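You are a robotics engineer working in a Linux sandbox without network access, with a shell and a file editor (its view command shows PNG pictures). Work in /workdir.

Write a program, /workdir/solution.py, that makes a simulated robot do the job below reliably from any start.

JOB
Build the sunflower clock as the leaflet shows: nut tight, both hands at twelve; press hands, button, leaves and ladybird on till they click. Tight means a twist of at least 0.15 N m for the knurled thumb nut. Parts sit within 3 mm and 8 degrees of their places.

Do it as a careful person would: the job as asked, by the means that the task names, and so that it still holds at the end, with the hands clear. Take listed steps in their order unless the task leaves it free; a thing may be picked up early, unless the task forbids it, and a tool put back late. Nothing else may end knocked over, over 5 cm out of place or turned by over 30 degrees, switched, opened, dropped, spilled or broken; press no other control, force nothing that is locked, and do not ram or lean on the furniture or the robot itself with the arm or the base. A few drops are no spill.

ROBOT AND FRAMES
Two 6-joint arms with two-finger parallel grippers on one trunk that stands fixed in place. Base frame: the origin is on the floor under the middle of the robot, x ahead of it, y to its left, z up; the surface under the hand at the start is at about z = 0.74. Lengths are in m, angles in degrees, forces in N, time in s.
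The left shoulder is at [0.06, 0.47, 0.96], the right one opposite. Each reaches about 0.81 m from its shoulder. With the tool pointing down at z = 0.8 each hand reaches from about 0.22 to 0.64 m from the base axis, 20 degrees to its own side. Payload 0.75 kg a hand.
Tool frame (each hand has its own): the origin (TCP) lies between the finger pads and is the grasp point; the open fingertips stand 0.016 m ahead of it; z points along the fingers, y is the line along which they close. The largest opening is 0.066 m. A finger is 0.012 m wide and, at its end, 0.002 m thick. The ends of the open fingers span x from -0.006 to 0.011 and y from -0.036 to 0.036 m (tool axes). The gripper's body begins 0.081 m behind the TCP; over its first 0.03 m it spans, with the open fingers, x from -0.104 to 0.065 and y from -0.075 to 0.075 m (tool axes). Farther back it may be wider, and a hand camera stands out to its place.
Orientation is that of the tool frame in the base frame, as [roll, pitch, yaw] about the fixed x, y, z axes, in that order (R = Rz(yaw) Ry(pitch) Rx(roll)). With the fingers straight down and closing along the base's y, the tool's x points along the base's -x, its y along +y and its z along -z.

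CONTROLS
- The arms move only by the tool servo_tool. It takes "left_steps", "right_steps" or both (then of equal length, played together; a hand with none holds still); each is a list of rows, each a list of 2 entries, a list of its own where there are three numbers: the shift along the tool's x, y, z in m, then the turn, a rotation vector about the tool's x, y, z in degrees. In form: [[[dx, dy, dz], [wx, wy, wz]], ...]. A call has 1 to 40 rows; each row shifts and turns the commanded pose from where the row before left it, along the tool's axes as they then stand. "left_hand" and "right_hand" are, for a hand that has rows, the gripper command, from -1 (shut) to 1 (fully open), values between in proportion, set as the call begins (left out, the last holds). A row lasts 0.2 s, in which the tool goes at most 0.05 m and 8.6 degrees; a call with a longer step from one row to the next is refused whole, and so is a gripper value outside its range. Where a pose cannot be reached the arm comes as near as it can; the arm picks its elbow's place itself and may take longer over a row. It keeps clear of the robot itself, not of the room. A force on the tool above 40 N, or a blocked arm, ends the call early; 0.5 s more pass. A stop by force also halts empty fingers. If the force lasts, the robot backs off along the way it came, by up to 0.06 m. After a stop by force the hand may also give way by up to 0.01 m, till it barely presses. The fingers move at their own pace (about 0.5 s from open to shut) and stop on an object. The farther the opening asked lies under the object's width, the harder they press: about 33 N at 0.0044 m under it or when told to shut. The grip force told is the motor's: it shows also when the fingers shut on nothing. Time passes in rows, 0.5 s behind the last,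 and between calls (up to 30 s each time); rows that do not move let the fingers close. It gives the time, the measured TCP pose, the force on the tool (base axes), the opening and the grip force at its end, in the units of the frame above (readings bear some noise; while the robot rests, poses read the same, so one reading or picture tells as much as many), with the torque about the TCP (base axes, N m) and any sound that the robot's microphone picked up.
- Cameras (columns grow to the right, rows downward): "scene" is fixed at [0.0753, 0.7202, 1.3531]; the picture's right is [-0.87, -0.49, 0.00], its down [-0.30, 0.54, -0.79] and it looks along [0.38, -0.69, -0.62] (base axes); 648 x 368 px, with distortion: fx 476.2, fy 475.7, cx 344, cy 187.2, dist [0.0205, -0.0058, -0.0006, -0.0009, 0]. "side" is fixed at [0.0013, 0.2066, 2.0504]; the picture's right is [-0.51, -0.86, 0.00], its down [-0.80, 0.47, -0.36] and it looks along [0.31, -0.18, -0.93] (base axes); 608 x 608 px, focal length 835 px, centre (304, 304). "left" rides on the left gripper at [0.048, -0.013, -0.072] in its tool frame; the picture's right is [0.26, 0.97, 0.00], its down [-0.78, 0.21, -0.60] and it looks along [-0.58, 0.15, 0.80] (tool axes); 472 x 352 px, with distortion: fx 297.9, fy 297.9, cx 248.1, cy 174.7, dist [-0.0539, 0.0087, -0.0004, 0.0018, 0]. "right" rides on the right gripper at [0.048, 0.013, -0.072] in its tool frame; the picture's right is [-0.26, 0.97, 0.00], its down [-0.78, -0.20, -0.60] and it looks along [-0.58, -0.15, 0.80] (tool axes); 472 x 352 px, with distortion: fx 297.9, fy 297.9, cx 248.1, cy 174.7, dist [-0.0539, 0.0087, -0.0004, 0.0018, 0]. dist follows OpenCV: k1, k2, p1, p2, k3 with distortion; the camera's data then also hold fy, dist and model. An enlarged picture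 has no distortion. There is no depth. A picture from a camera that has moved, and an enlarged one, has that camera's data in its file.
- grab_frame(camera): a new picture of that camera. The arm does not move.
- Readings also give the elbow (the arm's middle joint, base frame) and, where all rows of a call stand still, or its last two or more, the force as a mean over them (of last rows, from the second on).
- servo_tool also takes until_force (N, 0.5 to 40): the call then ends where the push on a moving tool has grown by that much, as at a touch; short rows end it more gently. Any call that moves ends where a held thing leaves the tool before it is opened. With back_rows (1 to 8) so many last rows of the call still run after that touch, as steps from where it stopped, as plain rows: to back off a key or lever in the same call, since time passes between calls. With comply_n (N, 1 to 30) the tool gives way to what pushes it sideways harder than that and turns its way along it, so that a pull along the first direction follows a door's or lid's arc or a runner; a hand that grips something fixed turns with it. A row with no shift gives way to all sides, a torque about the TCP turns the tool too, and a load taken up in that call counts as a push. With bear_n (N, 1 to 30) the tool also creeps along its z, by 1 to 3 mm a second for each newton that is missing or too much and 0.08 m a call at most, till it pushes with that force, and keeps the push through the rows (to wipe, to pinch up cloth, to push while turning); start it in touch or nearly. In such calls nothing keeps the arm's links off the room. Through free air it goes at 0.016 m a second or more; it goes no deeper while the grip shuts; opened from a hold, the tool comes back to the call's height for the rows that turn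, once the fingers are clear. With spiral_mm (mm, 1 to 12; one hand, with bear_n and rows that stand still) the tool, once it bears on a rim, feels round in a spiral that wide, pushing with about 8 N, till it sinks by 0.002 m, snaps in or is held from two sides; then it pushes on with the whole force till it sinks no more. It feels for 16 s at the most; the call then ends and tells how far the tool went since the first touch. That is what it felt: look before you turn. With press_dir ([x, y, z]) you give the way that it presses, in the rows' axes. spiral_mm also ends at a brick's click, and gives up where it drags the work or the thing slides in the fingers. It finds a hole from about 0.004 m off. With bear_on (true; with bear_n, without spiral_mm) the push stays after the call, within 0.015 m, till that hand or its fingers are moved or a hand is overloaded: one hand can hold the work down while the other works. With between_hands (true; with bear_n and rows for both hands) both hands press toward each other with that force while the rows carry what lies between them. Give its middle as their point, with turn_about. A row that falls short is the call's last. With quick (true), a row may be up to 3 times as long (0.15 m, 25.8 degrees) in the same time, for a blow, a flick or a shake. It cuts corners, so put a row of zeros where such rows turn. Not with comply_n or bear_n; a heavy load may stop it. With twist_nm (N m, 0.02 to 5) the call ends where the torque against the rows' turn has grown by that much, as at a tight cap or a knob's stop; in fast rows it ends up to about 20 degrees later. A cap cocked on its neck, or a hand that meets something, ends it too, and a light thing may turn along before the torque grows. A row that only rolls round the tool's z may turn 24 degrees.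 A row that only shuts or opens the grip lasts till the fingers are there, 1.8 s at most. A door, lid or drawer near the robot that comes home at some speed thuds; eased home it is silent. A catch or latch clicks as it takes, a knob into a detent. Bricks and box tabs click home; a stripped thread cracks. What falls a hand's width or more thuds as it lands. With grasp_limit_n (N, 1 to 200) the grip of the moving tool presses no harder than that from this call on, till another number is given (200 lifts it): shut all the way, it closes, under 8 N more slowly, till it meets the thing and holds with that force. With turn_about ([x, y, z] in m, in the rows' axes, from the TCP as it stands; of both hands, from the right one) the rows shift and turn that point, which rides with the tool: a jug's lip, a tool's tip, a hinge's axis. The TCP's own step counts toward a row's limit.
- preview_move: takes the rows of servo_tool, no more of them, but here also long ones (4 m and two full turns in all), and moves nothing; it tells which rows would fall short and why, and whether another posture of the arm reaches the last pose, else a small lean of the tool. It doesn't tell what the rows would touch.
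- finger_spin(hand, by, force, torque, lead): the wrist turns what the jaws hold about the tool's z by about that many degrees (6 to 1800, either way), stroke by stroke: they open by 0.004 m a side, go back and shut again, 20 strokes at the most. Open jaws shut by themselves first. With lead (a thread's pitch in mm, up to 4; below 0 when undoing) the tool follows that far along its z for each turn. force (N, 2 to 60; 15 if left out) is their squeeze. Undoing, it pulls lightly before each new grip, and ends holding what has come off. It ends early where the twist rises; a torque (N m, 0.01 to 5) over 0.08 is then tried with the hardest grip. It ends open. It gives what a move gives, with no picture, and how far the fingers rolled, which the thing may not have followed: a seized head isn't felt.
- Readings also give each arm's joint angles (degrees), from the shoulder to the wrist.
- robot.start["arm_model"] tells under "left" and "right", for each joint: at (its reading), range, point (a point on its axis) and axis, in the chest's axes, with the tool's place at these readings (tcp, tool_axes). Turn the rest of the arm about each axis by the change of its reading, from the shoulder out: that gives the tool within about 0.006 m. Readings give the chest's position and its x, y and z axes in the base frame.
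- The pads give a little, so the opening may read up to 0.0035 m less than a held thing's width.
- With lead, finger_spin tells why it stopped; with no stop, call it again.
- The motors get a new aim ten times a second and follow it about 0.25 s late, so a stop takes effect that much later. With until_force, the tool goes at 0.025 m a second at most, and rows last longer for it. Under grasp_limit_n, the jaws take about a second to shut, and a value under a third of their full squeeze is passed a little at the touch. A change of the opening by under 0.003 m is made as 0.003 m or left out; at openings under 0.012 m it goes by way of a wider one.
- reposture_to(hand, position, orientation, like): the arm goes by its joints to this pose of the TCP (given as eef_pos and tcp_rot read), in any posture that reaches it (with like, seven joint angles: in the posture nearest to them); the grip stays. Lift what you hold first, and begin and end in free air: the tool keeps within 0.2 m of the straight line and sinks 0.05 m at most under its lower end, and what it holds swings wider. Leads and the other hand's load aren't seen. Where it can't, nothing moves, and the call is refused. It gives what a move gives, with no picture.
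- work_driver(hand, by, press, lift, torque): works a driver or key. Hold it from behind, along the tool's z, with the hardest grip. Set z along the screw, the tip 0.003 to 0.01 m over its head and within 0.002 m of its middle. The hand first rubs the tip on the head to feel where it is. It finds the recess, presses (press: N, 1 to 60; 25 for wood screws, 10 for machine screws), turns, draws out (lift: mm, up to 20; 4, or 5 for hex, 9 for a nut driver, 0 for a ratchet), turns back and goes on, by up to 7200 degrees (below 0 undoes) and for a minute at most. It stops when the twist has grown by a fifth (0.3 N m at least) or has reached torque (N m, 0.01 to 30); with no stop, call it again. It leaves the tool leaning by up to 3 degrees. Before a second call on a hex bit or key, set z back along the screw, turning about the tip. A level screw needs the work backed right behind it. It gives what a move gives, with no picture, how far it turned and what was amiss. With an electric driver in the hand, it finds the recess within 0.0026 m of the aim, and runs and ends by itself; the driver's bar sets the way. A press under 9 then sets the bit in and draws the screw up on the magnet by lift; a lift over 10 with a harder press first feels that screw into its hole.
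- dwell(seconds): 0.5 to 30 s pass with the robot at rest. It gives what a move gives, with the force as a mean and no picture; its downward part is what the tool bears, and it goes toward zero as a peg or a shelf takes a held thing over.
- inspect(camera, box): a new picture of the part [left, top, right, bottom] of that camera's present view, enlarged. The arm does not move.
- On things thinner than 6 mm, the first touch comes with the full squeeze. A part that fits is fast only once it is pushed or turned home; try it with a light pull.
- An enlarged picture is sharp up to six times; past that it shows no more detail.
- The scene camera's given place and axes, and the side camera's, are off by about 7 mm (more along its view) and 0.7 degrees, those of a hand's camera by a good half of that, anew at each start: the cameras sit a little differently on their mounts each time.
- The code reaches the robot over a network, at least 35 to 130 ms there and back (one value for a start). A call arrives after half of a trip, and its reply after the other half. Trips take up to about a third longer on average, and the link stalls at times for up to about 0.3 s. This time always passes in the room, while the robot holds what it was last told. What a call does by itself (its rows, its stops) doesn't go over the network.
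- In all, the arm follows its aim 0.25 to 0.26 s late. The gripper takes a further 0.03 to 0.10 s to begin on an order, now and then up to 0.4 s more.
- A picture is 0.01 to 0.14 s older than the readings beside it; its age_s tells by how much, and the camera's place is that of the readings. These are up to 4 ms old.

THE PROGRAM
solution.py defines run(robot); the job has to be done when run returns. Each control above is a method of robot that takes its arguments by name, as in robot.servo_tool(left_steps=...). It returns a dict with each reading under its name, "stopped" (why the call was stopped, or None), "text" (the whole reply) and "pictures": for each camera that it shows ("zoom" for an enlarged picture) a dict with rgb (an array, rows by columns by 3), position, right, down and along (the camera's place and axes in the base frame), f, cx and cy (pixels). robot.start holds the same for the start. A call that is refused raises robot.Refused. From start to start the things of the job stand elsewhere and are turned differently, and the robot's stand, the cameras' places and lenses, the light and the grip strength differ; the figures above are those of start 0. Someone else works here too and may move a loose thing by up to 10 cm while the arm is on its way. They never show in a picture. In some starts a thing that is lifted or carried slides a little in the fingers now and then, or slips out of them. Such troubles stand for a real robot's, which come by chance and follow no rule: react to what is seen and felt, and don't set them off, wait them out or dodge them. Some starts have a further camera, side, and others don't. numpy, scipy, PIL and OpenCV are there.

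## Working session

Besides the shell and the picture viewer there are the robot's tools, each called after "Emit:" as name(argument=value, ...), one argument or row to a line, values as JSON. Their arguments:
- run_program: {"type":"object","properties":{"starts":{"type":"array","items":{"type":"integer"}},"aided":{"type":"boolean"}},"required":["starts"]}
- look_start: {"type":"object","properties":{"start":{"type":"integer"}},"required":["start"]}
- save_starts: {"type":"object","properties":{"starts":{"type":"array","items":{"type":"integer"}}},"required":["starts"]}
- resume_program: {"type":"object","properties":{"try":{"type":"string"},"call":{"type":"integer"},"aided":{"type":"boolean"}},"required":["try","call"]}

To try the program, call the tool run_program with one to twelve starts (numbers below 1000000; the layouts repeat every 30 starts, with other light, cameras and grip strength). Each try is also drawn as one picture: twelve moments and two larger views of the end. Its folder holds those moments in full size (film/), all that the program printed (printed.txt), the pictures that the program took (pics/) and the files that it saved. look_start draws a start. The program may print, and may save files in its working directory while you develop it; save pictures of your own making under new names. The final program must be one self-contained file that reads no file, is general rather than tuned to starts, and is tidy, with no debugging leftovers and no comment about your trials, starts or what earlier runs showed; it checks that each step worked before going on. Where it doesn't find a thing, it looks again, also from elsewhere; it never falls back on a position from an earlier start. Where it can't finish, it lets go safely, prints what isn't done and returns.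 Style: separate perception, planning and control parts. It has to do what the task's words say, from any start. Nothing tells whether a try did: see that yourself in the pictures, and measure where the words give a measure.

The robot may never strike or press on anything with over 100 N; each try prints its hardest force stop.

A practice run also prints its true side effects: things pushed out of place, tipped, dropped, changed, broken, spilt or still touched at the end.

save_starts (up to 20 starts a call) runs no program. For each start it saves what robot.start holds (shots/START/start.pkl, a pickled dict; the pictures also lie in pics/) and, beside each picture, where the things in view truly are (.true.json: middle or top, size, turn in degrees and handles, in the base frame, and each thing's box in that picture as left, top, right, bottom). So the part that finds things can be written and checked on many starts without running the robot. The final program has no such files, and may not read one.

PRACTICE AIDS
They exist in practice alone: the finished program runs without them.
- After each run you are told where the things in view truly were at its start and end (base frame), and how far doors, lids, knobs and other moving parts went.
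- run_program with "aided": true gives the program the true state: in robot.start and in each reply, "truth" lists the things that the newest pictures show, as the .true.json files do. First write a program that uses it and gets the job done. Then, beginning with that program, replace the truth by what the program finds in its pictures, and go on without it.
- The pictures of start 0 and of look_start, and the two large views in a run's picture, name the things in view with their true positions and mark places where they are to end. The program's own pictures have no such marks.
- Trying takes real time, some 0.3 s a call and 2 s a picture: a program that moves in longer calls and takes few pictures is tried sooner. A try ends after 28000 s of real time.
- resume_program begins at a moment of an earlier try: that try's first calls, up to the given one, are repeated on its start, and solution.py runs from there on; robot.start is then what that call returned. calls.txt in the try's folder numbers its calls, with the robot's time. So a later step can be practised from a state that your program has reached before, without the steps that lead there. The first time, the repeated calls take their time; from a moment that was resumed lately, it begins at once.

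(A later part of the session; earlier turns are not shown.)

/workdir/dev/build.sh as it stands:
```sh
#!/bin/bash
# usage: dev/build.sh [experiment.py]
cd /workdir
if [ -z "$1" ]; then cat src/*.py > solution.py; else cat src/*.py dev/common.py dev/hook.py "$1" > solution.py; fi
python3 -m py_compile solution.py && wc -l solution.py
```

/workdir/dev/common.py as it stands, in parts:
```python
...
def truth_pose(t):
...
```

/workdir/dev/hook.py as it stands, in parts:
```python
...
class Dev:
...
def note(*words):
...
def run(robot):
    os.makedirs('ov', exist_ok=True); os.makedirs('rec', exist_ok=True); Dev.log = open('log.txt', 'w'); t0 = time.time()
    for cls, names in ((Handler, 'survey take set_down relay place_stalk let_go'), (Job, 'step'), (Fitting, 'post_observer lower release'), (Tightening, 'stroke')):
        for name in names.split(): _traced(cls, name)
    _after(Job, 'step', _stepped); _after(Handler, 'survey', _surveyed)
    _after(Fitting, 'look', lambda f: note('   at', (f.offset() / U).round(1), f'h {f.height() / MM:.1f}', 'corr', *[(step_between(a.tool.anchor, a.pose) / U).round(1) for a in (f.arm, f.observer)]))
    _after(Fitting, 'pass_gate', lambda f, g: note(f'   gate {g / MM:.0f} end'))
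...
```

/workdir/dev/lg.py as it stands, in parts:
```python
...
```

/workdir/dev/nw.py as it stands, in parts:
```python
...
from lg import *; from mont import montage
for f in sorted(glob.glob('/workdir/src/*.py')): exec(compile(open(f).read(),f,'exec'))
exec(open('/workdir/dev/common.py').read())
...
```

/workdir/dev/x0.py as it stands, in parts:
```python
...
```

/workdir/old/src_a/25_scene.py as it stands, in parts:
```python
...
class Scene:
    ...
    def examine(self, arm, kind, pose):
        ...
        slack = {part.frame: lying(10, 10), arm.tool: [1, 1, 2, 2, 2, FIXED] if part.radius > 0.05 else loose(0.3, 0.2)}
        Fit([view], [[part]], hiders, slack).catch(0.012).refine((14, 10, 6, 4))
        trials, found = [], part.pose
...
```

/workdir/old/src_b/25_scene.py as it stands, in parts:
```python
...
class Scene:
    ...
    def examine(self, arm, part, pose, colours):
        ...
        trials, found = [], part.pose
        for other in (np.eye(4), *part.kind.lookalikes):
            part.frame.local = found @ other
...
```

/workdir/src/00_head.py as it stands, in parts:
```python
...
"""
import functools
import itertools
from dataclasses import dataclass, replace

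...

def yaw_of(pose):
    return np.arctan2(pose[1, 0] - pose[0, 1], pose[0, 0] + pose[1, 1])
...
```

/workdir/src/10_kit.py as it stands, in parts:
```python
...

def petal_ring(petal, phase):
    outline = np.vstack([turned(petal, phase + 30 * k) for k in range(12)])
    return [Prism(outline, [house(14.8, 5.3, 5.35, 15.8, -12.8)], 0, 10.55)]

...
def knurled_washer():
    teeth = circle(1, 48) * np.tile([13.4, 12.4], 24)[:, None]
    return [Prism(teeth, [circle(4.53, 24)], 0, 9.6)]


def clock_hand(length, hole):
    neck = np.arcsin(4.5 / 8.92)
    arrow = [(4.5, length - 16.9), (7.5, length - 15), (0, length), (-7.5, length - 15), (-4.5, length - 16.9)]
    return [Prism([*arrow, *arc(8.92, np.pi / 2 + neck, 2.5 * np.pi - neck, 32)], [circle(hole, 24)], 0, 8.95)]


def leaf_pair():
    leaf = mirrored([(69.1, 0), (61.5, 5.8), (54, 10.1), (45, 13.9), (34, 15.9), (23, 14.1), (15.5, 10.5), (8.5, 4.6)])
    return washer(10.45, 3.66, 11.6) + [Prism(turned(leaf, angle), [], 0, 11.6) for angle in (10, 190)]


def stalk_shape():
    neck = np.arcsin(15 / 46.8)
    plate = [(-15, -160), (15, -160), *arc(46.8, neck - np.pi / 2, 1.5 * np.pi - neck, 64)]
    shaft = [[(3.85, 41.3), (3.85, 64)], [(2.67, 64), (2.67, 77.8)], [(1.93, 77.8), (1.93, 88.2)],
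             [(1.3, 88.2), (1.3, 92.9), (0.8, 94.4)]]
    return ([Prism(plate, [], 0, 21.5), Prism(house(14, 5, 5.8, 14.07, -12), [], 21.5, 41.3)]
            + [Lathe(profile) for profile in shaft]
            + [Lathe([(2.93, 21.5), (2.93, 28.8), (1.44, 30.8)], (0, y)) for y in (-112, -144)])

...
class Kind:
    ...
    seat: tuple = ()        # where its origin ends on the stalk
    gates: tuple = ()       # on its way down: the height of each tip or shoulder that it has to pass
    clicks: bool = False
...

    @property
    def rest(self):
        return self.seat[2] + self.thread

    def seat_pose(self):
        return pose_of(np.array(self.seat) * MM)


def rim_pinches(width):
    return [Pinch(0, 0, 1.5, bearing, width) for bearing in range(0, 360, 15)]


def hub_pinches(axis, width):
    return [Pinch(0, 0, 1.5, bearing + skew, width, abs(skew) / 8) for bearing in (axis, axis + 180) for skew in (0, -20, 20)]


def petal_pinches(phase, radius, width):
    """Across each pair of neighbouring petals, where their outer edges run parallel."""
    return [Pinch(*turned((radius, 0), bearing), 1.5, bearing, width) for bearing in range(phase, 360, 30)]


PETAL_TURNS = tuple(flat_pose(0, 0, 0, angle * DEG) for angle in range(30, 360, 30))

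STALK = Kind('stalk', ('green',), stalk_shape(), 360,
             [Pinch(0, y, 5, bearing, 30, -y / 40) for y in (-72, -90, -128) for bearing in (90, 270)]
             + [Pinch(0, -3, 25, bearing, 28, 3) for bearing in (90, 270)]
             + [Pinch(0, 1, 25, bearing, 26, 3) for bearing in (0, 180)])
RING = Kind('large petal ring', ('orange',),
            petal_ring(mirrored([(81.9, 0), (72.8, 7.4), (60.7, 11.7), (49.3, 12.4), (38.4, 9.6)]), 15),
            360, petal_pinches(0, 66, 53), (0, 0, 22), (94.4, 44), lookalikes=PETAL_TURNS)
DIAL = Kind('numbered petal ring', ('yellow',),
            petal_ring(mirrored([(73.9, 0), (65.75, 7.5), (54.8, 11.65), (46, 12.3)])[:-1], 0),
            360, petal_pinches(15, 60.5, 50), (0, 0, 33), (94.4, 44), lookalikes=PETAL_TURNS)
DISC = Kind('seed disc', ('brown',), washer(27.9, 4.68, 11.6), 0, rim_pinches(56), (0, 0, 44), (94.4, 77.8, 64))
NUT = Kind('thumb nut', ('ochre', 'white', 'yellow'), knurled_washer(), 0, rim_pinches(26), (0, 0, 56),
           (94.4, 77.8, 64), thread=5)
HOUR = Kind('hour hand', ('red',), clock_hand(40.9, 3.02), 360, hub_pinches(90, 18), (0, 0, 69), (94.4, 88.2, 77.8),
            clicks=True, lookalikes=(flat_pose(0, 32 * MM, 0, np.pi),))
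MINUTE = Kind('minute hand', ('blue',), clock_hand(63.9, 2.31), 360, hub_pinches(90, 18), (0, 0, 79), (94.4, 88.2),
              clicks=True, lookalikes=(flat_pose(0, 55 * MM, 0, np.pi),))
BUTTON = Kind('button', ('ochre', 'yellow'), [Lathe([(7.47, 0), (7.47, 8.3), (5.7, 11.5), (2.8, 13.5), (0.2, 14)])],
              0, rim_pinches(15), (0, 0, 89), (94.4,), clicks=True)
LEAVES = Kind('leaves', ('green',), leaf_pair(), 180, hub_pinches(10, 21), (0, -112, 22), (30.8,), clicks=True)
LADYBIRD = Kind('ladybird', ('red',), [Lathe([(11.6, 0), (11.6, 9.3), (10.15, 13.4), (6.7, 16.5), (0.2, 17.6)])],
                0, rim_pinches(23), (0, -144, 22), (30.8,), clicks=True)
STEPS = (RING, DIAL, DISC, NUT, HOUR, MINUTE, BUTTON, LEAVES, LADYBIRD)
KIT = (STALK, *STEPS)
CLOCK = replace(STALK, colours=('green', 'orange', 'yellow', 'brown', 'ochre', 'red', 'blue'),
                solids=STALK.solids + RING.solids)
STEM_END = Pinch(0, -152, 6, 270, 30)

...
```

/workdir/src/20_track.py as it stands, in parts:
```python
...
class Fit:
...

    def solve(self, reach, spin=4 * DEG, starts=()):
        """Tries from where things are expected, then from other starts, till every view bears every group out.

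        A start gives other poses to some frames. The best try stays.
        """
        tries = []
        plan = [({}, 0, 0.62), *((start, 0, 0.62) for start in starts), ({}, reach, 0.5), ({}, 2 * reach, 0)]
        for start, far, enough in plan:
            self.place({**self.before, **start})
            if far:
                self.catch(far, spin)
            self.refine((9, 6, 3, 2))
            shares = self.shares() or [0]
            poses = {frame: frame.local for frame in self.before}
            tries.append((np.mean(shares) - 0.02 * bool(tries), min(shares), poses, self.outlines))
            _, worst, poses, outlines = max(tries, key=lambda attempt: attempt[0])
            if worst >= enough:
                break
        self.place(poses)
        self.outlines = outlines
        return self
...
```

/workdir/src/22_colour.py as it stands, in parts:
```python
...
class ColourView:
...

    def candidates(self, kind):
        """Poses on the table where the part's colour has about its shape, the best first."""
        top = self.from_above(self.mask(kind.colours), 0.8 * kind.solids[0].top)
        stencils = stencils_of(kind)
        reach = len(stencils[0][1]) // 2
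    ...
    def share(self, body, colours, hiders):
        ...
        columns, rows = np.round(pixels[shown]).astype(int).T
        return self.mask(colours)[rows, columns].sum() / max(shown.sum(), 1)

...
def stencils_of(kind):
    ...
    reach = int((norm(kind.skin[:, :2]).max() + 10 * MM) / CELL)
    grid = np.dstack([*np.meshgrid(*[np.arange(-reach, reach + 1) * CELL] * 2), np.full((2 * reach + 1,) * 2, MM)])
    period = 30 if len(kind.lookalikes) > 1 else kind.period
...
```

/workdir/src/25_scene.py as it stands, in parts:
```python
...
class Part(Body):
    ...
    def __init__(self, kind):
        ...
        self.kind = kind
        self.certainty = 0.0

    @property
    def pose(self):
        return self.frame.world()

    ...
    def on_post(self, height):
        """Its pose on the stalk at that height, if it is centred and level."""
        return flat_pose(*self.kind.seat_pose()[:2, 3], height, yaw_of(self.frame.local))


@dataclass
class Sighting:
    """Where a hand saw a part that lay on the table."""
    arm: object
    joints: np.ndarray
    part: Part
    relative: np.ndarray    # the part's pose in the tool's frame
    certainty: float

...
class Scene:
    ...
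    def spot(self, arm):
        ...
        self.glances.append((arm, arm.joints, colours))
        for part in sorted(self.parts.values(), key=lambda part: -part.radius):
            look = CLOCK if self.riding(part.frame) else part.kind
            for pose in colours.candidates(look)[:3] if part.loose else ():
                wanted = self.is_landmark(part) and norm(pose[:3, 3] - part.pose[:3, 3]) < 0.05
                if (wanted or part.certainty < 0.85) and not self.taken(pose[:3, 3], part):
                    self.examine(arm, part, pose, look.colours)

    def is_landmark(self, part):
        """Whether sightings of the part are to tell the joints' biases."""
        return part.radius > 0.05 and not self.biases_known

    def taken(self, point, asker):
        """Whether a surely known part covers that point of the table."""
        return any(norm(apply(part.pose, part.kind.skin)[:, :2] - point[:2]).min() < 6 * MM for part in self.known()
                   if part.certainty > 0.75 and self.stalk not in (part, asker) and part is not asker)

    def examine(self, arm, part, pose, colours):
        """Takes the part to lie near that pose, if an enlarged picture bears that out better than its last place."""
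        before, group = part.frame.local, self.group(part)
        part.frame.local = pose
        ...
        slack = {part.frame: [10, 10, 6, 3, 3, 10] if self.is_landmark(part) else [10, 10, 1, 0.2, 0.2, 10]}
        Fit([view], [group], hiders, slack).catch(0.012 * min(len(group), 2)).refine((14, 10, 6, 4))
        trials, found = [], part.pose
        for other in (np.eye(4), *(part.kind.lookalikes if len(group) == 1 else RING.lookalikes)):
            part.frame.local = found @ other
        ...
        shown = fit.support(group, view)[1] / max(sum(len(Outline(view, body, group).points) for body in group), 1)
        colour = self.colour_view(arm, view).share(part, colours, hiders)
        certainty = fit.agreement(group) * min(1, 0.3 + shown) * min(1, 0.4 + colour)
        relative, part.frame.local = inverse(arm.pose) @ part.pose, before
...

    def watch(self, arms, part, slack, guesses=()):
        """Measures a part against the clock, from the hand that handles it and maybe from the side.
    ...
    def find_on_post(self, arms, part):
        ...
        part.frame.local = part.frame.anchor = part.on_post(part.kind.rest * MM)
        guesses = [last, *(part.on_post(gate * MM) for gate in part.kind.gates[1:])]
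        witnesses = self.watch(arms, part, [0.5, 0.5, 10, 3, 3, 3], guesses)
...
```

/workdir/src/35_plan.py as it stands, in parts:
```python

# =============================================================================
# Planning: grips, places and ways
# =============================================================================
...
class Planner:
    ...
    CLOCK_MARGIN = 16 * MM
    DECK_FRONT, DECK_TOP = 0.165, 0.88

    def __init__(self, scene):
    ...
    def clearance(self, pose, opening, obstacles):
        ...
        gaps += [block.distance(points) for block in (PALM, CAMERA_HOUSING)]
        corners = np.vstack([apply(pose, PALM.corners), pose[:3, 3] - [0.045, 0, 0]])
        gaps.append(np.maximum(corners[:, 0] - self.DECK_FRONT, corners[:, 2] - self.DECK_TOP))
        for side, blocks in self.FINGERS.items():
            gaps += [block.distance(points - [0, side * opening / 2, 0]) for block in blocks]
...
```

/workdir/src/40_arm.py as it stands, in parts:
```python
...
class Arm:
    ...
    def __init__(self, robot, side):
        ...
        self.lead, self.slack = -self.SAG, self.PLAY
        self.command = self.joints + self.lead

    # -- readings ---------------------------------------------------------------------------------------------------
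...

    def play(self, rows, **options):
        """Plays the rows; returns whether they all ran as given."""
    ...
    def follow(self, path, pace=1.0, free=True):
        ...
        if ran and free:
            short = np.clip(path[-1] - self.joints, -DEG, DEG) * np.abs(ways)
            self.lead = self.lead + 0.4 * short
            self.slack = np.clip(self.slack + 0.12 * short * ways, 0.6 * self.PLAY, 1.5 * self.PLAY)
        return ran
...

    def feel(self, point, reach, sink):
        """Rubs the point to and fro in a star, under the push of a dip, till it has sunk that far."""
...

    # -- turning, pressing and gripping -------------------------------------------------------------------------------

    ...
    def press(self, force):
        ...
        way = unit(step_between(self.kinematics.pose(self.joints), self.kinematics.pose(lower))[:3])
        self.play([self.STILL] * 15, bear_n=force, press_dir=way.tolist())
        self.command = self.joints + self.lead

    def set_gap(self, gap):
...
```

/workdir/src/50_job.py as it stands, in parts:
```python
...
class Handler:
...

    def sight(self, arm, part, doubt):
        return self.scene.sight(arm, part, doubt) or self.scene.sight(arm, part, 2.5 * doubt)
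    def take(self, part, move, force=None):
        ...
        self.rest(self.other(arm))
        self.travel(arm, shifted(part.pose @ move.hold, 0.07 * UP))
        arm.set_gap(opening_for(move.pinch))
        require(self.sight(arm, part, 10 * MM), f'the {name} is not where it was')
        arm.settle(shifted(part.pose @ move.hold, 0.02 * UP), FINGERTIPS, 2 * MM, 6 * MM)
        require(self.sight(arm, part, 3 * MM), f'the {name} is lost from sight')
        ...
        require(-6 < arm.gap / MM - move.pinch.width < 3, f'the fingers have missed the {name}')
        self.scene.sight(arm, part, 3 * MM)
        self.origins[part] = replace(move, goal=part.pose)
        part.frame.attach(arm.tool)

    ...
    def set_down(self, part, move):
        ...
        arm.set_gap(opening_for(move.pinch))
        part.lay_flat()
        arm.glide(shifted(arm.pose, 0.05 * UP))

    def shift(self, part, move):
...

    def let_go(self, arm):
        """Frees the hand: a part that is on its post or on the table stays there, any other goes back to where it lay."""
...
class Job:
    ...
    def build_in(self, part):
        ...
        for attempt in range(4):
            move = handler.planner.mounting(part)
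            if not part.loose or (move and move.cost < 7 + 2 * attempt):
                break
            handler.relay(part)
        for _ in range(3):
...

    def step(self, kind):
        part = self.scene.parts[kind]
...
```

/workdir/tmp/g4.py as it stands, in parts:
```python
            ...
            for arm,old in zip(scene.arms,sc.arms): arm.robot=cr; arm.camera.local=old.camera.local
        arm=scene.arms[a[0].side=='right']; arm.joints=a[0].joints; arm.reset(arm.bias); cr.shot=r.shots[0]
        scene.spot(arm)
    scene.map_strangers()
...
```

```bash
cd /workdir; mkdir -p old/src_c; cp src/* old/src_c/; cat > tmp/e1.py <<'EOF'
import re
def sub(path, old, new, count=1):
    s = open(path).read()
    assert s.count(old) >= 1, (path, old)
    assert count != 1 or s.count(old) == 1, (path, old, s.count(old))
    open(path, 'w').write(s.replace(old, new))
def between(path, start, end, new):
    s = open(path).read()
    assert s.count(start) == 1, (path, start, s.count(start))
    a = s.index(start); b = s.index(end, a) if end else len(s)
    open(path, 'w').write(s[:a] + new + s[b:])
H, K, T, C, S, N, P, A, J = ('/workdir/src/' + n + '.py' for n in '00_head 10_kit 20_track 22_colour 25_scene 30_kin 35_plan 40_arm 50_job'.split())
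EOF
cat > tmp/e2.py <<'EOF'
exec(open('/workdir/tmp/e1.py').read())
# ---- head
sub(H, "import functools\n", "import contextlib\nimport functools\n")
sub(H, '''def yaw_of(pose):''', '''def backed(pose, distance):
    """The pose drawn back along its own z."""
    return pose @ pose_of((0, 0, -distance))


def yaw_of(pose):''')
# ---- kit
sub(K, '''def petal_ring(petal, phase):
    outline = np.vstack([turned(petal, phase + 30 * k) for k in range(12)])
    return [Prism(outline, [house(14.8, 5.3, 5.35, 15.8, -12.8)], 0, 10.55)]''',
'''def petal_ring(petal, phase):
    outline = np.vstack([turned(petal, phase + 30 * k) for k in range(12)])
    return [Prism(outline, [house(14.7, 5.3, 5.3, 15.7, -12.7)], 0, 10.55)]''')
sub(K, '''np.tile([13.4, 12.4], 24)[:, None]
    return [Prism(teeth, [circle(4.53, 24)], 0, 9.6)]''', '''np.tile([13.4, 12.5], 24)[:, None]
    return [Prism(teeth, [circle(4.65, 24)], 0, 9.75)]''')
between(K, 'def clock_hand(', 'def stalk_shape', '''def clock_hand(length, hole):
    neck = np.arcsin(4.4 / 8.9)
    arrow = [(4.4, length - 16.9), (7.4, length - 15), (0, length), (-7.4, length - 15), (-4.4, length - 16.9)]
    return [Prism([*arrow, *arc(8.9, np.pi / 2 + neck, 2.5 * np.pi - neck, 32)], [circle(hole, 24)], 0, 8.95)]


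def leaf_pair():
    leaf = mirrored([(69.1, 0), (61.5, 5.75), (54, 10), (45, 13.8), (34, 15.8), (23, 14), (15.5, 10.4), (8.5, 4.55)])
    return washer(10.35, 3.66, 11.75) + [Prism(turned(leaf, angle), [], 0.15, 11.75) for angle in (10, 190)]


SHAFT_TIP, PEG_TIP = 94.4, 30.8


''')
sub(K, "(1.3, 92.9), (0.8, 94.4)]]", "(1.3, 92.9), (0.8, SHAFT_TIP)]]")
sub(K, "(2.93, 28.8), (1.44, 30.8)]", "(2.93, 28.8), (1.44, PEG_TIP)]")
sub(K, "# on its way down: the height of each tip or shoulder that it has to pass", "# on its way down: the height of each tip or shoulder that may catch it")
sub(K, '''    def seat_pose(self):
        return pose_of(np.array(self.seat) * MM)
''', '''    @property
    def tip(self):
        """The height of its post."""
        return PEG_TIP if self.seat[1] else SHAFT_TIP

    def seat_pose(self):
        return pose_of(np.array(self.seat) * MM)

    def misturn(self, yaw):
        """How far that turn is from the nearest one that looks like none."""
        return wrap(yaw, self.period * DEG) if self.period else 0.0
''')
between(K, 'def rim_pinches', 'def petal_pinches', '''def rim_pinches(width):
    return [Pinch(0, 0, 3, bearing, width) for bearing in range(0, 360, 15)]


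def hub_pinches(axis, width, blind=0.0):
    """Across a hub with arms along the axis; blind is the cost of having the first arm right under the camera."""
    return [Pinch(0, 0, 3, bearing + skew, width, cost + abs(skew) / 8)
            for bearing, cost in ((axis, blind), (axis + 180, 0)) for skew in (0, -20, 20)]


''')
between(K, 'PETAL_TURNS = ', 'STEM_END = ', '''PETAL_TURNS = tuple(flat_pose(0, 0, 0, angle * DEG) for angle in range(30, 360, 30))

STALK = Kind('stalk', ('green',), stalk_shape(), 360,
             [Pinch(0, y, 5, bearing, 30, -y / 40) for y in (-72, -90, -128) for bearing in (90, 270)]
             + [Pinch(0, -3, 25, bearing, 28, 3) for bearing in (90, 270)]
             + [Pinch(0, 1, 25, bearing, 26, 3) for bearing in (0, 180)])
RING = Kind('large petal ring', ('orange',),
            petal_ring(mirrored([(81.9, 0), (72.8, 7.4), (60.7, 11.7), (49.3, 12.4), (38.4, 9.6)]), 15),
            360, petal_pinches(0, 66, 53), (0, 0, 22), (44,), lookalikes=PETAL_TURNS)
DIAL = Kind('numbered petal ring', ('yellow',),
            petal_ring(mirrored([(73.9, 0), (65.75, 7.5), (54.8, 11.65), (46, 12.3)])[:-1], 0),
            360, petal_pinches(15, 60.5, 50), (0, 0, 33), (44,), lookalikes=PETAL_TURNS)
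DISC = Kind('seed disc', ('brown',), washer(27.9, 4.68, 11.6), 0, rim_pinches(56), (0, 0, 44), (SHAFT_TIP, 77.8, 64))
NUT = Kind('thumb nut', ('ochre', 'white', 'yellow'), knurled_washer(), 0, rim_pinches(26), (0, 0, 56),
           (SHAFT_TIP, 77.8, 64), thread=5)
HOUR = Kind('hour hand', ('red',), clock_hand(40.9, 2.9), 360, hub_pinches(90, 18, 1.5), (0, 0, 69),
            (SHAFT_TIP, 88.2, 77.8), clicks=True, lookalikes=(flat_pose(0, 32 * MM, 0, np.pi),))
MINUTE = Kind('minute hand', ('blue',), clock_hand(63.9, 2.31), 360, hub_pinches(90, 18, 1.5), (0, 0, 79),
              (SHAFT_TIP, 88.2), clicks=True, lookalikes=(flat_pose(0, 55 * MM, 0, np.pi),))
BUTTON = Kind('button', ('ochre', 'yellow'), [Lathe([(7.53, 0), (7.53, 8.9), (5.88, 11.65), (2.8, 13.5), (0.2, 13.85)])],
              0, rim_pinches(15), (0, 0, 89), (SHAFT_TIP,), clicks=True)
LEAVES = Kind('leaves', ('green',), leaf_pair(), 180, hub_pinches(10, 21), (0, -112, 22), (PEG_TIP,), clicks=True)
LADYBIRD = Kind('ladybird', ('red',), [Lathe([(11.6, 0), (11.6, 9.3), (10.15, 13.4), (6.7, 16.5), (0.2, 17.6)])],
                0, rim_pinches(23), (0, -144, 22), (PEG_TIP,), clicks=True)
STEPS = (RING, DIAL, DISC, NUT, HOUR, MINUTE, BUTTON, LEAVES, LADYBIRD)
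KIT = (STALK, *STEPS)
BLOSSOM = replace(RING, colours=('orange', 'yellow', 'brown', 'ochre', 'red', 'blue'),
                  solids=[Prism(RING.solids[0].loops[0] / MM, [], 0, 42)])
''')
# ---- track
between(T, '    def solve(self, reach', '    def step(self', '''    def solve(self, reach, spin=4 * DEG, starts=()):
        """Tries from where things are expected and from the starts, then from farther off, till every view bears
        every group out. A start gives other poses to some frames. The best try stays.
        """
        tries = []
        for begins, far, enough in ((({}, *starts), 0, 0.62), (({},), reach, 0.5), (({},), 2 * reach, 0)):
            for begin in begins:
                self.place({**self.before, **begin})
                if far:
                    self.catch(far, spin)
                shares = self.refine((9, 6, 3, 2)).shares() or [0]
                merit = (np.mean(shares) + min(shares)) / 2 - 0.02 * bool(tries)
                tries.append((merit, min(shares), {frame: frame.local for frame in self.before}, self.outlines))
            _, worst, poses, self.outlines = max(tries, key=lambda attempt: attempt[0])
            if worst >= enough:
                break
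        self.place(poses)
        return self

''')
# ---- colour
sub(C, "        return self.mask(colours)[rows, columns].sum() / max(shown.sum(), 1)", "        return self.mask(colours)[rows, columns].sum() / max(shown.sum(), len(points) / 8)")
sub(C, '''np.full((2 * reach + 1,) * 2, MM)])''', '''np.full((2 * reach + 1,) * 2, MM)])''')
# ---- scene
sub(S, '''        self.certainty = 0.0

    @property
    def pose(self):''', '''        self.certainty = 0.0
        self.clicked = False

    @property
    def pose(self):''')
sub(S, '''        return flat_pose(*self.kind.seat_pose()[:2, 3], height, yaw_of(self.frame.local))
''', '''        return flat_pose(*self.kind.seat_pose()[:2, 3], height, yaw_of(self.frame.local))

    def check_seat(self):
        """Counts the part as seated if it sits on its post as the leaflet shows, and returns that."""
        kind, pose, home = self.kind, self.frame.local, self.on_post(self.kind.rest * MM)
        offset = (pose - home)[:3, 3] / MM
        sits = (norm(offset[:2]) < 2.2 and -2.5 < offset[2] < (0.7 if kind.clicks and not self.clicked else 1.8)
                and abs(kind.misturn(yaw_of(pose))) < 5 * DEG and tilt_of(pose) < (3.5 if self.radius > 0.025 else 7) * DEG)
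        self.frame.anchor = home if sits else None
        return sits
''')
between(S, '        for part in sorted(self.parts.values(), key=lambda part: -part.radius):', '    def is_landmark', '''        for part in sorted(self.parts.values(), key=lambda part: -part.radius):
            for pose in self.candidates(part, colours) if part.loose else ():
                wanted = self.is_landmark(part) and norm(pose[:3, 3] - part.pose[:3, 3]) < 0.05
                if (wanted or part.certainty < 0.85) and not self.taken(pose[:3, 3], part):
                    self.examine(arm, part, pose)

    def candidates(self, part, colours):
        """Where the part may lie. A stalk that bears petals shows by them, and its turn by the green of its stem."""
        group = self.group(part)
        if len(group) == 1:
            return colours.candidates(part.kind)[:3]
        before, turns = part.frame.local, []
        for pose, other in itertools.product(colours.candidates(BLOSSOM)[:2], (np.eye(4), *PETAL_TURNS)):
            part.frame.local = pose @ other
            turns.append((colours.share(part, part.kind.colours, [*self.hiders(), *group]), part.pose))
        part.frame.local = before
        return [pose for green, pose in sorted(turns, key=lambda item: -item[0])[:2] if green > 0.3]

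''')
sub(S, "    def examine(self, arm, part, pose, colours):", "    def examine(self, arm, part, pose):")
sub(S, ".catch(0.012 * min(len(group), 2)).refine", ".catch(0.012).refine")
sub(S, "(np.eye(4), *(part.kind.lookalikes if len(group) == 1 else RING.lookalikes)):", "(np.eye(4), *part.kind.lookalikes):")
sub(S, ".share(part, colours, hiders)\n        certainty", ".share(part, part.kind.colours, hiders)\n        certainty")
between(S, '    def sight(self, arm, part, doubt', '    def watch(self', '''    def sight(self, arm, part, doubt, slack=None, tool_slack=TOOL_SLACK):
        """Measures a resting part, which may be that far off, and the hand's pose with it."""
        if part.frame.parent is self.stalk.frame:
            return self.sight(arm, self.stalk, doubt) and self.find_on_post([arm], part)
        group = self.group(part)
        view = arm.picture(surroundings(group, doubt + 5 * MM))
        slacks = {part.frame: slack or lying(doubt / MM, 3), arm.tool: tool_slack}
        return Fit([view], [group], self.hiders(), slacks).solve(doubt, 8 * DEG).keep(0.5 if len(group) == 1 else 0.45)

    def sight_held(self, arm, part, doubt):
        """Measures how a part sits in the hand. One view hardly tells its depth, so that is left to its swing."""
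        group = self.group(part)
        view = arm.picture(surroundings(group, doubt + 3 * MM))
        slack = floating(doubt / MM, 1.5 * doubt / MM)
        slack[2] = 0.15 + slack[3] * DEG * norm(part.frame.local[:3, 3] - FINGERTIPS) / MM
        return Fit([view], [group], self.hiders(), {part.frame: slack}).solve(doubt, 8 * DEG).keep()

''')
sub(S, "for gate in part.kind.gates[1:])]", "for gate in part.kind.gates if gate < part.kind.tip)]")
# ---- plan
sub(P, "    DECK_FRONT, DECK_TOP = 0.165, 0.88\n", '''    # How near the robot lets a hanging hand come, by the bearing of the tool's x in steps of 30 degrees.
    DECK = (0.206, 0.230, 0.254, 0.254, 0.248, 0.236, 0.242)
''')
sub(P, '''        corners = np.vstack([apply(pose, PALM.corners), pose[:3, 3] - [0.045, 0, 0]])
        gaps.append(np.maximum(corners[:, 0] - self.DECK_FRONT, corners[:, 2] - self.DECK_TOP))
''', '''        x, _, z = backed(pose, 0.1)[:3, 3]
        deck = np.interp(abs(bearing_of(pose[:3, 0])), np.linspace(0, np.pi, 7), self.DECK) - 0.36 * (z - 0.855)
        gaps.append([x - deck])
''')
# ---- arm
sub(A, "    def play(self, rows, **options):", '''    def rebase(self, command):
        """Sets the command anew: rows go on from it, and the robot moves it when it presses or cannot reach."""
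        pose, posture = self.kinematics.pose(command), np.array(self.reply[f'{self.side}_joint angles'], float)
        posture[self.kinematics.real] = np.degrees(command)
        angles = Rotation.from_matrix(pose[:3, :3]).as_euler('xyz', degrees=True)
        with contextlib.suppress(self.robot.Refused):
            self.note(self.robot.reposture_to(hand=self.side, position=pose[:3, 3].tolist(),
                                              orientation=angles.tolist(), like=posture.tolist()))
        self.command = command

    def play(self, rows, **options):''')
sub(A, '''                self.command = self.joints + self.lead
                return False''', '''                self.rebase(self.joints + self.lead)
                return False''')
sub(A, '''            short = np.clip(path[-1] - self.joints, -DEG, DEG) * np.abs(ways)
            self.lead = self.lead + 0.4 * short
''', '''            short = np.clip(path[-1] - self.joints, -DEG, DEG)
            self.lead = np.clip(self.lead + self.SAG + 0.4 * short, -0.7 * DEG, 0.7 * DEG) - self.SAG
''')
between(A, '    def feel(self', '    # -- turning', '''    def feel(self, point, shift, reach, sink):
        """Rubs the point to and fro in a star about a shifted middle, under the push of a dip, till it has sunk."""
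        middle, floor = self.command + self.wrist_step(point, shift), apply(self.pose, point)[2] - sink
        for angle in np.array([0, 90, 45, 135]) * DEG:
            step = self.wrist_step(point, reach * heading(angle))
            step += np.sign(step) * self.slack
            self.play(self.rows([middle + share * step for share in (0, 1, 0, -1, 0)], 0.06))
            if self.reply['stopped'] or apply(self.pose, point)[2] < floor:
                return

''')
sub(A, '''        self.play([self.STILL] * 15, bear_n=force, press_dir=way.tolist())
        self.command = self.joints + self.lead
''', '''        before = self.command
        self.play([self.STILL] * 15, bear_n=force, press_dir=way.tolist())
        self.rebase(before)
''')
# ---- job
sub(J, '''        arm.reset(arm.bias)
        arm.follow(''', '''        arm.rebase(arm.joints + arm.lead)
        arm.reset(arm.bias)
        arm.follow(''')
sub(J, "shifted(part.pose @ move.hold, 0.07 * UP))", "backed(part.pose @ move.hold, 0.07))")
sub(J, "shifted(part.pose @ move.hold, 0.02 * UP), FINGERTIPS, 2 * MM, 6 * MM)", "backed(part.pose @ move.hold, 0.022), FINGERTIPS, 2 * MM, 5 * MM)")
sub(J, '''        self.scene.sight(arm, part, 3 * MM)
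        self.origins[part] = replace(move, goal=part.pose)
''', '''        self.scene.sight(arm, part, 3 * MM, tool_slack=floating(0.1, 0.05))
        self.origins[part] = replace(move, hold=inverse(part.pose) @ arm.pose, goal=part.pose)
        part.clicked = False
''')
sub(J, '''        part.lay_flat()
        arm.glide(shifted(arm.pose, 0.05 * UP))
''', '''        part.lay_flat()
        arm.glide(shifted(backed(arm.pose, 0.04), 0.01 * UP))
''')
between(J, '    def let_go(self, arm):', '# =============================================================================\n# Control: running the nut down', '''    def post_lookout(self, arm, part, busy):
        """Brings the hand to where it sees the part's seat from the side, clear of the other hand's poses."""
        target = apply(self.scene.stalk.pose @ part.kind.seat_pose(), 0.015 * UP)
        arm.set_gap(FULL_OPENING)
        self.travel(arm, self.planner.lookout(arm, target, [self.other(arm).pose, *busy]))
        self.scene.sight(arm, self.scene.stalk, 6 * MM, lying(0.5, 0.3))

    def inspect_seat(self, part):
        """Measures a part that was left on its post from both sides; returns whether it is seated."""
        for arm in self.arms:
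            self.post_lookout(arm, part, [])
        if not self.scene.find_on_post(self.arms, part):
            part.forget()
            raise Setback(f'the {part.kind.name} is not on its post')
        return part.check_seat()

    def stays_on_post(self, arm, part):
        """Whether a part that the hand has brought is threaded on its post, and is not to be taken off again."""
        if part is self.scene.stalk:
            return False
        place = apply(inverse(self.scene.stalk.pose), part.pose[:3, 3]) / MM
        from_table = self.origins[part].goal[2, 3] < TABLE_Z + 6 * MM
        gate = part.kind.gates[-1] if from_table and self.holds(arm, part) else part.kind.tip
        return norm(place[:2] - part.kind.seat[:2]) < 5 and place[2] < gate - 1

    def let_go(self, arm):
        """Frees the hand: a part that is on its post or on the table stays there, any other goes back to where it lay."""
        for part in self.scene.riding(arm.tool):
            origin = self.origins[part]
            if self.stays_on_post(arm, part):
                part.frame.attach(self.scene.stalk.frame)
            elif not self.holds(arm, part):
                part.forget()
            elif part.pose[2, 3] < TABLE_Z + 6 * MM:
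                part.lay_flat()
            else:
                part.frame.local = inverse(origin.hold)
                arm.follow(self.planner.way(arm, shifted(origin.goal @ origin.hold, 0.02 * UP), part))
                self.set_down(part, origin)
        arm.set_gap(min(arm.gap + 10 * MM, FULL_OPENING))
        arm.glide(shifted(arm.pose, UP * max(TABLE_Z + 0.14 - arm.pose[2, 3], 0)))


# =============================================================================
# Control: putting a part on its post
# =============================================================================

class Fitting:
    """One hand brings a part to its seat on the stalk while the other looks on from the side."""
    PRESSES = (20, 26, 30)

    def __init__(self, handler, part, move):
        self.handler, self.scene, self.stalk = handler, handler.scene, handler.scene.stalk
        self.part, self.kind, self.move = part, part.kind, move
        self.arm, self.observer = move.arm, handler.other(move.arm)
        self.seat = inverse(self.stalk.pose) @ move.goal
        self.clicks = self.arm.clicks

    def offset(self):
        """Where the part is from its seat."""
        return step_between(self.stalk.pose @ self.seat, self.part.pose)

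    def height(self):
        return self.seat[2, 3] + self.offset()[2]

    def hole(self):
        """The foot of the part's hole in the tool's frame."""
        return self.part.frame.local[:3, 3]

    def hover(self, height):
        """The tool's pose that has the part over its seat, at that height on the stalk."""
        return self.stalk.pose @ shifted(self.seat, (height - self.seat[2, 3]) * UP) @ inverse(self.part.frame.local)

    def miss(self):
        """The sideways shift that brings the hole onto the post's axis."""
        return apply(self.hover(self.height()), self.hole()) - self.part.pose[:3, 3]

    def guesses(self, doubt):
        """Other ways in which the part may sit in the hand: swung about the fingertips, or along the line of sight."""
        held = self.part.frame.local
        if self.kind in (RING, DIAL):
            return [pose_of(FINGERTIPS, turn((0, angle * DEG, 0))) @ pose_of(-FINGERTIPS) @ held
                    for angle in ((3, -3, 7, -7, 12, -12) if doubt > 1 else (4, -4))]
        away = unit(self.hole() - self.arm.camera.local[:3, 3])
        return [shifted(held, depth * MM * away) for depth in ((1.7, -1.7, 3.5, -3.5) if doubt > 1 else ())]

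    def look(self, doubts=(0.4, 2)):
        """Measures the part against the clock; a hand that has lost the clock from sight looks for it again."""
        arms = (self.arm, self.observer)
        for doubt in doubts:
            witnesses = self.scene.watch(arms, self.part, floating(doubt, 2 * doubt), self.guesses(doubt))
            if witnesses == arms:
                break
            for arm in set(arms).difference(witnesses):
                self.scene.sight(arm, self.stalk, 12 * MM, lying(0.5, 0.3) if witnesses else None)
        yaw = yaw_of(inverse(self.stalk.pose @ self.seat) @ self.part.pose)
        self.seat = self.seat @ flat_pose(0, 0, 0, yaw - self.kind.misturn(yaw))
        self.part.clicked = self.arm.clicks > self.clicks
        require(self.handler.holds(self.arm, self.part), f'the {self.kind.name} has slipped out')
        require(witnesses or self.part.clicked, f'the {self.kind.name} is lost from sight')

    def run(self):
        handler, part, arm = self.handler, self.part, self.arm
        if part.loose:
            handler.pick(part, self.move)
            handler.travel(arm, self.hover((self.kind.tip + 18) * MM), part)
            handler.check_hold(arm, part)
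            require(handler.sight(arm, self.stalk, 10 * MM), 'the stalk is not where it was')
        else:
            handler.take(part, self.move)
        handler.post_lookout(self.observer, part, [self.hover(self.seat[2, 3])])
        self.look((2, 3))
        for gate in self.kind.gates:
            self.pass_gate(gate * MM)
        self.lower()
        for force in self.PRESSES:
            if self.kind.clicks and not part.clicked:
                arm.press(force)
                self.look()
        self.release()

    def is_past(self, gate):
        offset = self.offset()
        return (self.height() < gate - (3 if self.kind in (RING, DIAL) else 1.5) * MM
                and norm(offset[:2]) < 4 * MM and norm(offset[3:5]) < 12 * DEG)

    def pass_gate(self, gate):
        """Takes the part down past a tip or a shoulder of the post, feeling for the hole where it is nearly in."""
        dipped = False
        for _ in range(8):
            if self.is_past(gate):
                return
            dipped = not (dipped and norm(self.miss()) < 1.8 * MM)
            if dipped:
                self.aim(gate)
                self.arm.dip(self.hole(), self.height() - gate + 6 * MM, free=False)
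            else:
                self.arm.dip(self.hole(), self.height() - gate + 5 * MM, free=False)
                self.arm.feel(self.hole(), self.miss(), 1.5 * MM, self.height() - gate + 2 * MM)
            self.look()
        require(self.is_past(gate), f'the {self.kind.name} does not go on')

    def aim(self, gate):
        """Brings the hole just above the gate, to where a dip of the arm takes it through."""
        for _ in range(5):
            above, way = self.height() - gate, self.arm.dip_way(self.hole())
            lands_off = norm((self.miss() - above * way)[:2])
            if 0.5 * MM < above < 8 * MM and lands_off < 0.8 * MM and norm(self.offset()[3:]) < 2.5 * DEG:
                return
            if above < MM:
                self.arm.dip(self.hole(), above - 3 * MM)
            goal = shifted(self.hover(gate), -(6 if above > 10 * MM else 3) * MM * way)
            self.arm.settle(goal, self.hole(), 0.6 * MM, 1.8 * MM)
            self.look()

    def lower(self):
        """Takes the part down till it rests, and turns it the right way."""
        rest = self.kind.rest * MM
        for _ in range(3):
            if self.height() < rest + 2.5 * MM and abs(self.offset()[5]) < 1.5 * DEG:
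                return
            self.arm.glide(self.hover(min(rest - 2 * MM, self.height())), 0.25, free=False)
            self.look()

    def release(self):
        """Lets go, and measures where the part has come to rest."""
        self.part.frame.attach(self.stalk.frame)
        self.arm.set_gap((self.move.pinch.width + 8) * MM)
        self.arm.glide(shifted(self.arm.pose, 0.03 * UP), 0.5)
        self.scene.find_on_post((self.arm, self.observer), self.part)
        self.part.check_seat()


''')
sub(J, '''            move = handler.planner.mounting(part)
            require(move, f'the {part.kind.name} lies out of reach')
            Fitting(handler, part, move).run()
''', '''            if part.loose or not handler.inspect_seat(part):
                move = handler.planner.mounting(part)
                require(move, f'the {part.kind.name} lies out of reach')
                Fitting(handler, part, move).run()
''')
EOF
python3 tmp/e2.py && sed -i "s/(Handler, 'survey take set_down relay place_stalk let_go')/(Handler, 'survey take set_down relay place_stalk let_go post_lookout inspect_seat')/; s/(Fitting, 'post_observer lower release')/(Fitting, 'aim lower release')/; s/_after(Fitting, 'look', lambda f: note/_after(Fitting, 'look', lambda f, *a: note/" dev/hook.py && dev/build.sh dev/x0.py && grep -n "CLOCK\b" src/*.py dev/*.py tmp/g4.py tmp/p1.py | head; cat tmp/g4.py; cat tmp/r1.py
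```

```text
2419 solution.py
exec(open('/workdir/dev/nw.py').read())
import time
Dev.log=open('/dev/null','w')
for run in sys.argv[1:]:
    scene=None; cr=Cropper(); last=0; t0=time.time()
    for f in recs(run,'*spot*'):
        n=int(os.path.basename(f)[:4])
        if n>100: break
        name,sc,a,k,r,truth=record(f); T={KINDS[m]:t for m,t in truth.items() if m in KINDS}
        if scene is None:
            scene=Job(Fake(int(run.split('start')[1]))).scene
            for arm,old in zip(scene.arms,sc.arms): arm.robot=cr; arm.camera.local=old.camera.local
        arm=scene.arms[a[0].side=='right']; arm.joints=a[0].joints; arm.reset(arm.bias); cr.shot=r.shots[0]
        scene.spot(arm)
    scene.map_strangers()
    print(run,len(scene.sightings),[np.degrees(a.bias).round(1) for a in scene.arms],round(time.time()-t0),len(scene.strangers))
    print('   ',*[f'{k.name[:4]} {p.certainty:.2f}/{norm((p.pose-truth_pose(T[k]))[:3,3])/MM:.1f}' for k,p in scene.parts.items() if k in T])
    print('   ',*[f'{s.arm.side[0]}{s.part.kind.name[:3]}{s.certainty:.2f}' for s in scene.sightings if s.part.radius>0.05])
exec(open('/workdir/dev/nw.py').read())
import time
run=None; out=[]
for a in sys.argv[1:]:
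    if '_' in a: run=a; continue
    lo,hi=(map(int,a.split('-')) if '-' in a else (int(a),int(a)))
    for f in recs(run):
        n=int(os.path.basename(f)[:4])
        if lo<=n<=hi:
            Dev.calls=n; t=time.time(); r,scene,args=replay(f); print('      t',round(time.time()-t,2))
ims=[im[:,k:k+472] for im in OVS for k in range(0,im.shape[1],472)]
montage(ims,4 if len(ims)>3 else len(ims),'/workdir/tmp/a.png',400)
```

```bash
cd /workdir; cat > tmp/g5.py <<'EOF'
exec(open('/workdir/dev/nw.py').read())
import time
Dev.log=open('/dev/null','w')
for run in sys.argv[1:]:
    out=[]
    for f in recs(run,'*spot*'):
        n=int(os.path.basename(f)[:4])
        name,sc,a,k,r,truth=record(f); T={KINDS[m]:t for m,t in truth.items() if m in KINDS}
        if len(sc.group(sc.stalk))==1: continue
        cr=Cropper(); cr.shot=r.shots[0]; arm=a[0]; arm.robot=cr
        sc.stalk.forget(); sc.sightings=[]
        t=time.time(); cv=sc.colour_view(arm,arm.picture()); c=sc.candidates(sc.stalk,cv); S=truth_pose(T[STALK])
        w=[f'({norm((p-S)[:2,3])/MM:.0f},{wrap(yaw_of(p)-yaw_of(S))/DEG:.0f})' for p in c]
        for p in c: sc.examine(arm,sc.stalk,p)
        out.append(f'{n}:'+''.join(w)+''.join(f' {s.certainty:.2f}/{norm((s.place()-S)[:2,3])/MM:.0f}/{wrap(yaw_of(s.place())-yaw_of(S))/DEG:.0f}' for s in sc.sightings))
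    print(run,len(sc.group(sc.stalk)),' | '.join(out[:14]))
EOF
python3 tmp/g5.py 024_start2 024_start5 024_start12 024_start15 024_start26 2>&1 | tail -20
```

```text
024_start2 4 330: | 341: | 350: | 356: | 362:(23,14) | 368:(11,9) 0.75/2/0 | 374: | 376: | 380: | 386: | 389: | 395: | 419: | 430:
024_start5 9 523: | 533: | 543: | 552: | 560: | 566: | 573: | 575: | 580:(33,3) | 584: | 586:(27,13) | 589: | 963: | 969:
024_start12 6 709: | 716: | 722:(16,-6) | 726: | 728: | 731:(18,9) | 735: | 737: | 740:(29,9) | 744: | 746: | 748: | 752: | 755:
024_start15 1 
024_start26 6 779: | 788: | 800: | 811: | 819:(28,13) 0.82/6/1 | 824: | 828: | 830: | 833: | 836: | 840:(26,13) | 844:(16,18) | 862: | 871:
```

```bash
cd /workdir; cat > tmp/g6.py <<'EOF'
exec(open('/workdir/dev/nw.py').read())
Dev.log=open('/dev/null','w'); ims=[]
for a in sys.argv[1:]:
    if '_' in a: run=a; continue
    f=recs(run,f'{int(a):04d}_spot*')[0]
    name,sc,a,k,r,truth=record(f); T={KINDS[m]:t for m,t in truth.items() if m in KINDS}
    cr=Cropper(); cr.shot=r.shots[0]; arm=a[0]; arm.robot=cr
    cv=sc.colour_view(arm,arm.picture()); S=truth_pose(T[STALK])
    top=cv.from_above(cv.mask(BLOSSOM.colours),0.8*BLOSSOM.solids[0].top)
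    im=np.dstack([top*200]*3).astype(np.uint8)
    rr,cc=cells_of(apply(S,RING.rim)); im[rr,cc]=(0,0,255)
    r0,c0=cells_of(S[:3,3]); im=np.pad(im,((150,150),(150,150),(0,0)))[r0+150-88:r0+150+88,c0+150-118:c0+150+118]
    ims+=[cv.view.rgb[...,::-1].copy(),cv2.resize(im,(472,352))]
montage(ims,4,'/workdir/tmp/a.png',400)
EOF
python3 tmp/g6.py 024_start12 722 731 728 740 024_start5 580 586
```

```text
(no output)
```

View /workdir/tmp/a.png

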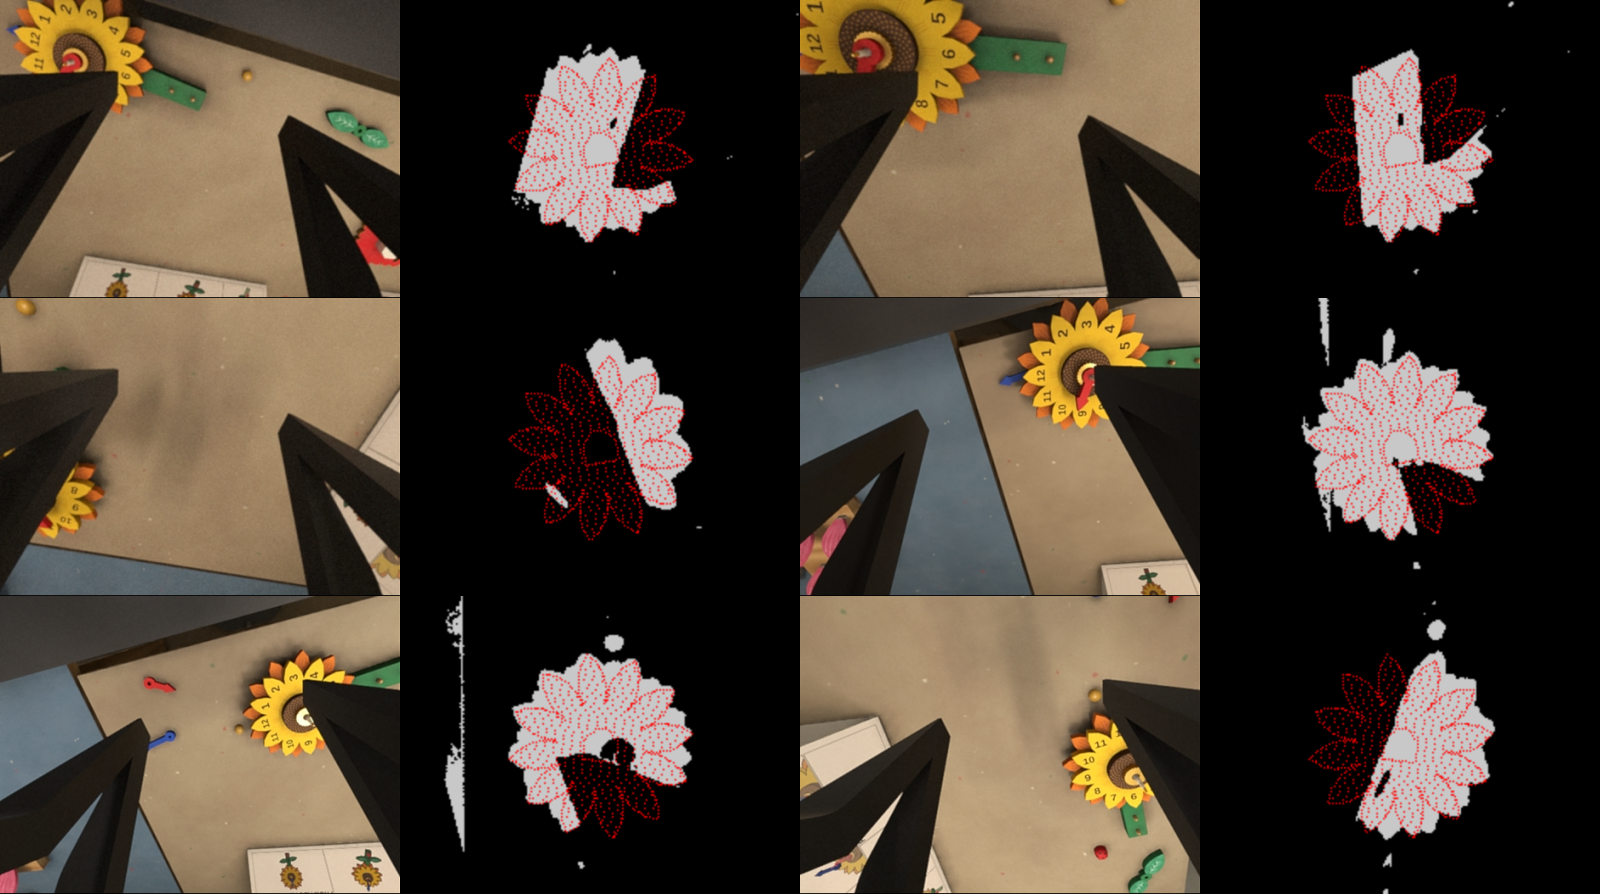

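```bash
cd /workdir; cat > tmp/e3.py <<'EOF'
exec(open('/workdir/tmp/e1.py').read())
between(K, 'BLOSSOM = ', 'STEM_END = ', '')
sub(H, "from dataclasses import dataclass, replace", "from dataclasses import dataclass, replace")
sub(C, '''    def candidates(self, kind):
        """Poses on the table where the part's colour has about its shape, the best first."""
        top = self.from_above(self.mask(kind.colours), 0.8 * kind.solids[0].top)
''', '''    def candidates(self, kind, lift=0.0):
        """Poses on the table where, that far above it, the part's colour has about its shape; the best first."""
        top = self.from_above(self.mask(kind.colours), lift + 0.8 * kind.solids[0].top)
''')
sub(S, '''        before, turns = part.frame.local, []
        for pose, other in itertools.product(colours.candidates(BLOSSOM)[:2], (np.eye(4), *PETAL_TURNS)):
''', '''        petals, before, turns = DIAL if self.parts[DIAL].seated else RING, part.frame.local, []
        for pose, other in itertools.product(colours.candidates(petals, petals.rest * MM)[:2], (np.eye(4), *PETAL_TURNS)):
''')
EOF
python3 tmp/e3.py; dev/build.sh dev/x0.py; python3 tmp/g5.py 024_start2 024_start5 024_start12 024_start26 2>&1 | tail -20
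```

```text
2417 solution.py
024_start2 4 330: | 341: | 350: | 356:(15,14) | 362: | 368:(4,-1) 0.75/2/0 | 374: | 376: | 380: | 386: | 389:(2,-1) 0.85/1/0 | 395: | 419: | 430:
024_start5 9 523: | 533: | 543: | 552: | 560: | 566:(2,-2) 0.74/1/0 | 573: | 575: | 580:(4,-2) 0.68/1/0 | 584: | 586:(18,13) | 589: | 963: | 969:
024_start12 6 709: | 716: | 722: | 726: | 728: | 731: | 735: | 737: | 740:(2,-1) | 744: | 746: | 748: | 752: | 755:
024_start26 6 779: | 788: | 800: | 811: | 819:(11,3) 0.82/6/1 | 824: | 828: | 830: | 833: | 836: | 840:(9,3) 0.84/6/1 | 844:(5,3) 0.77/6/2 | 862: | 871:
```

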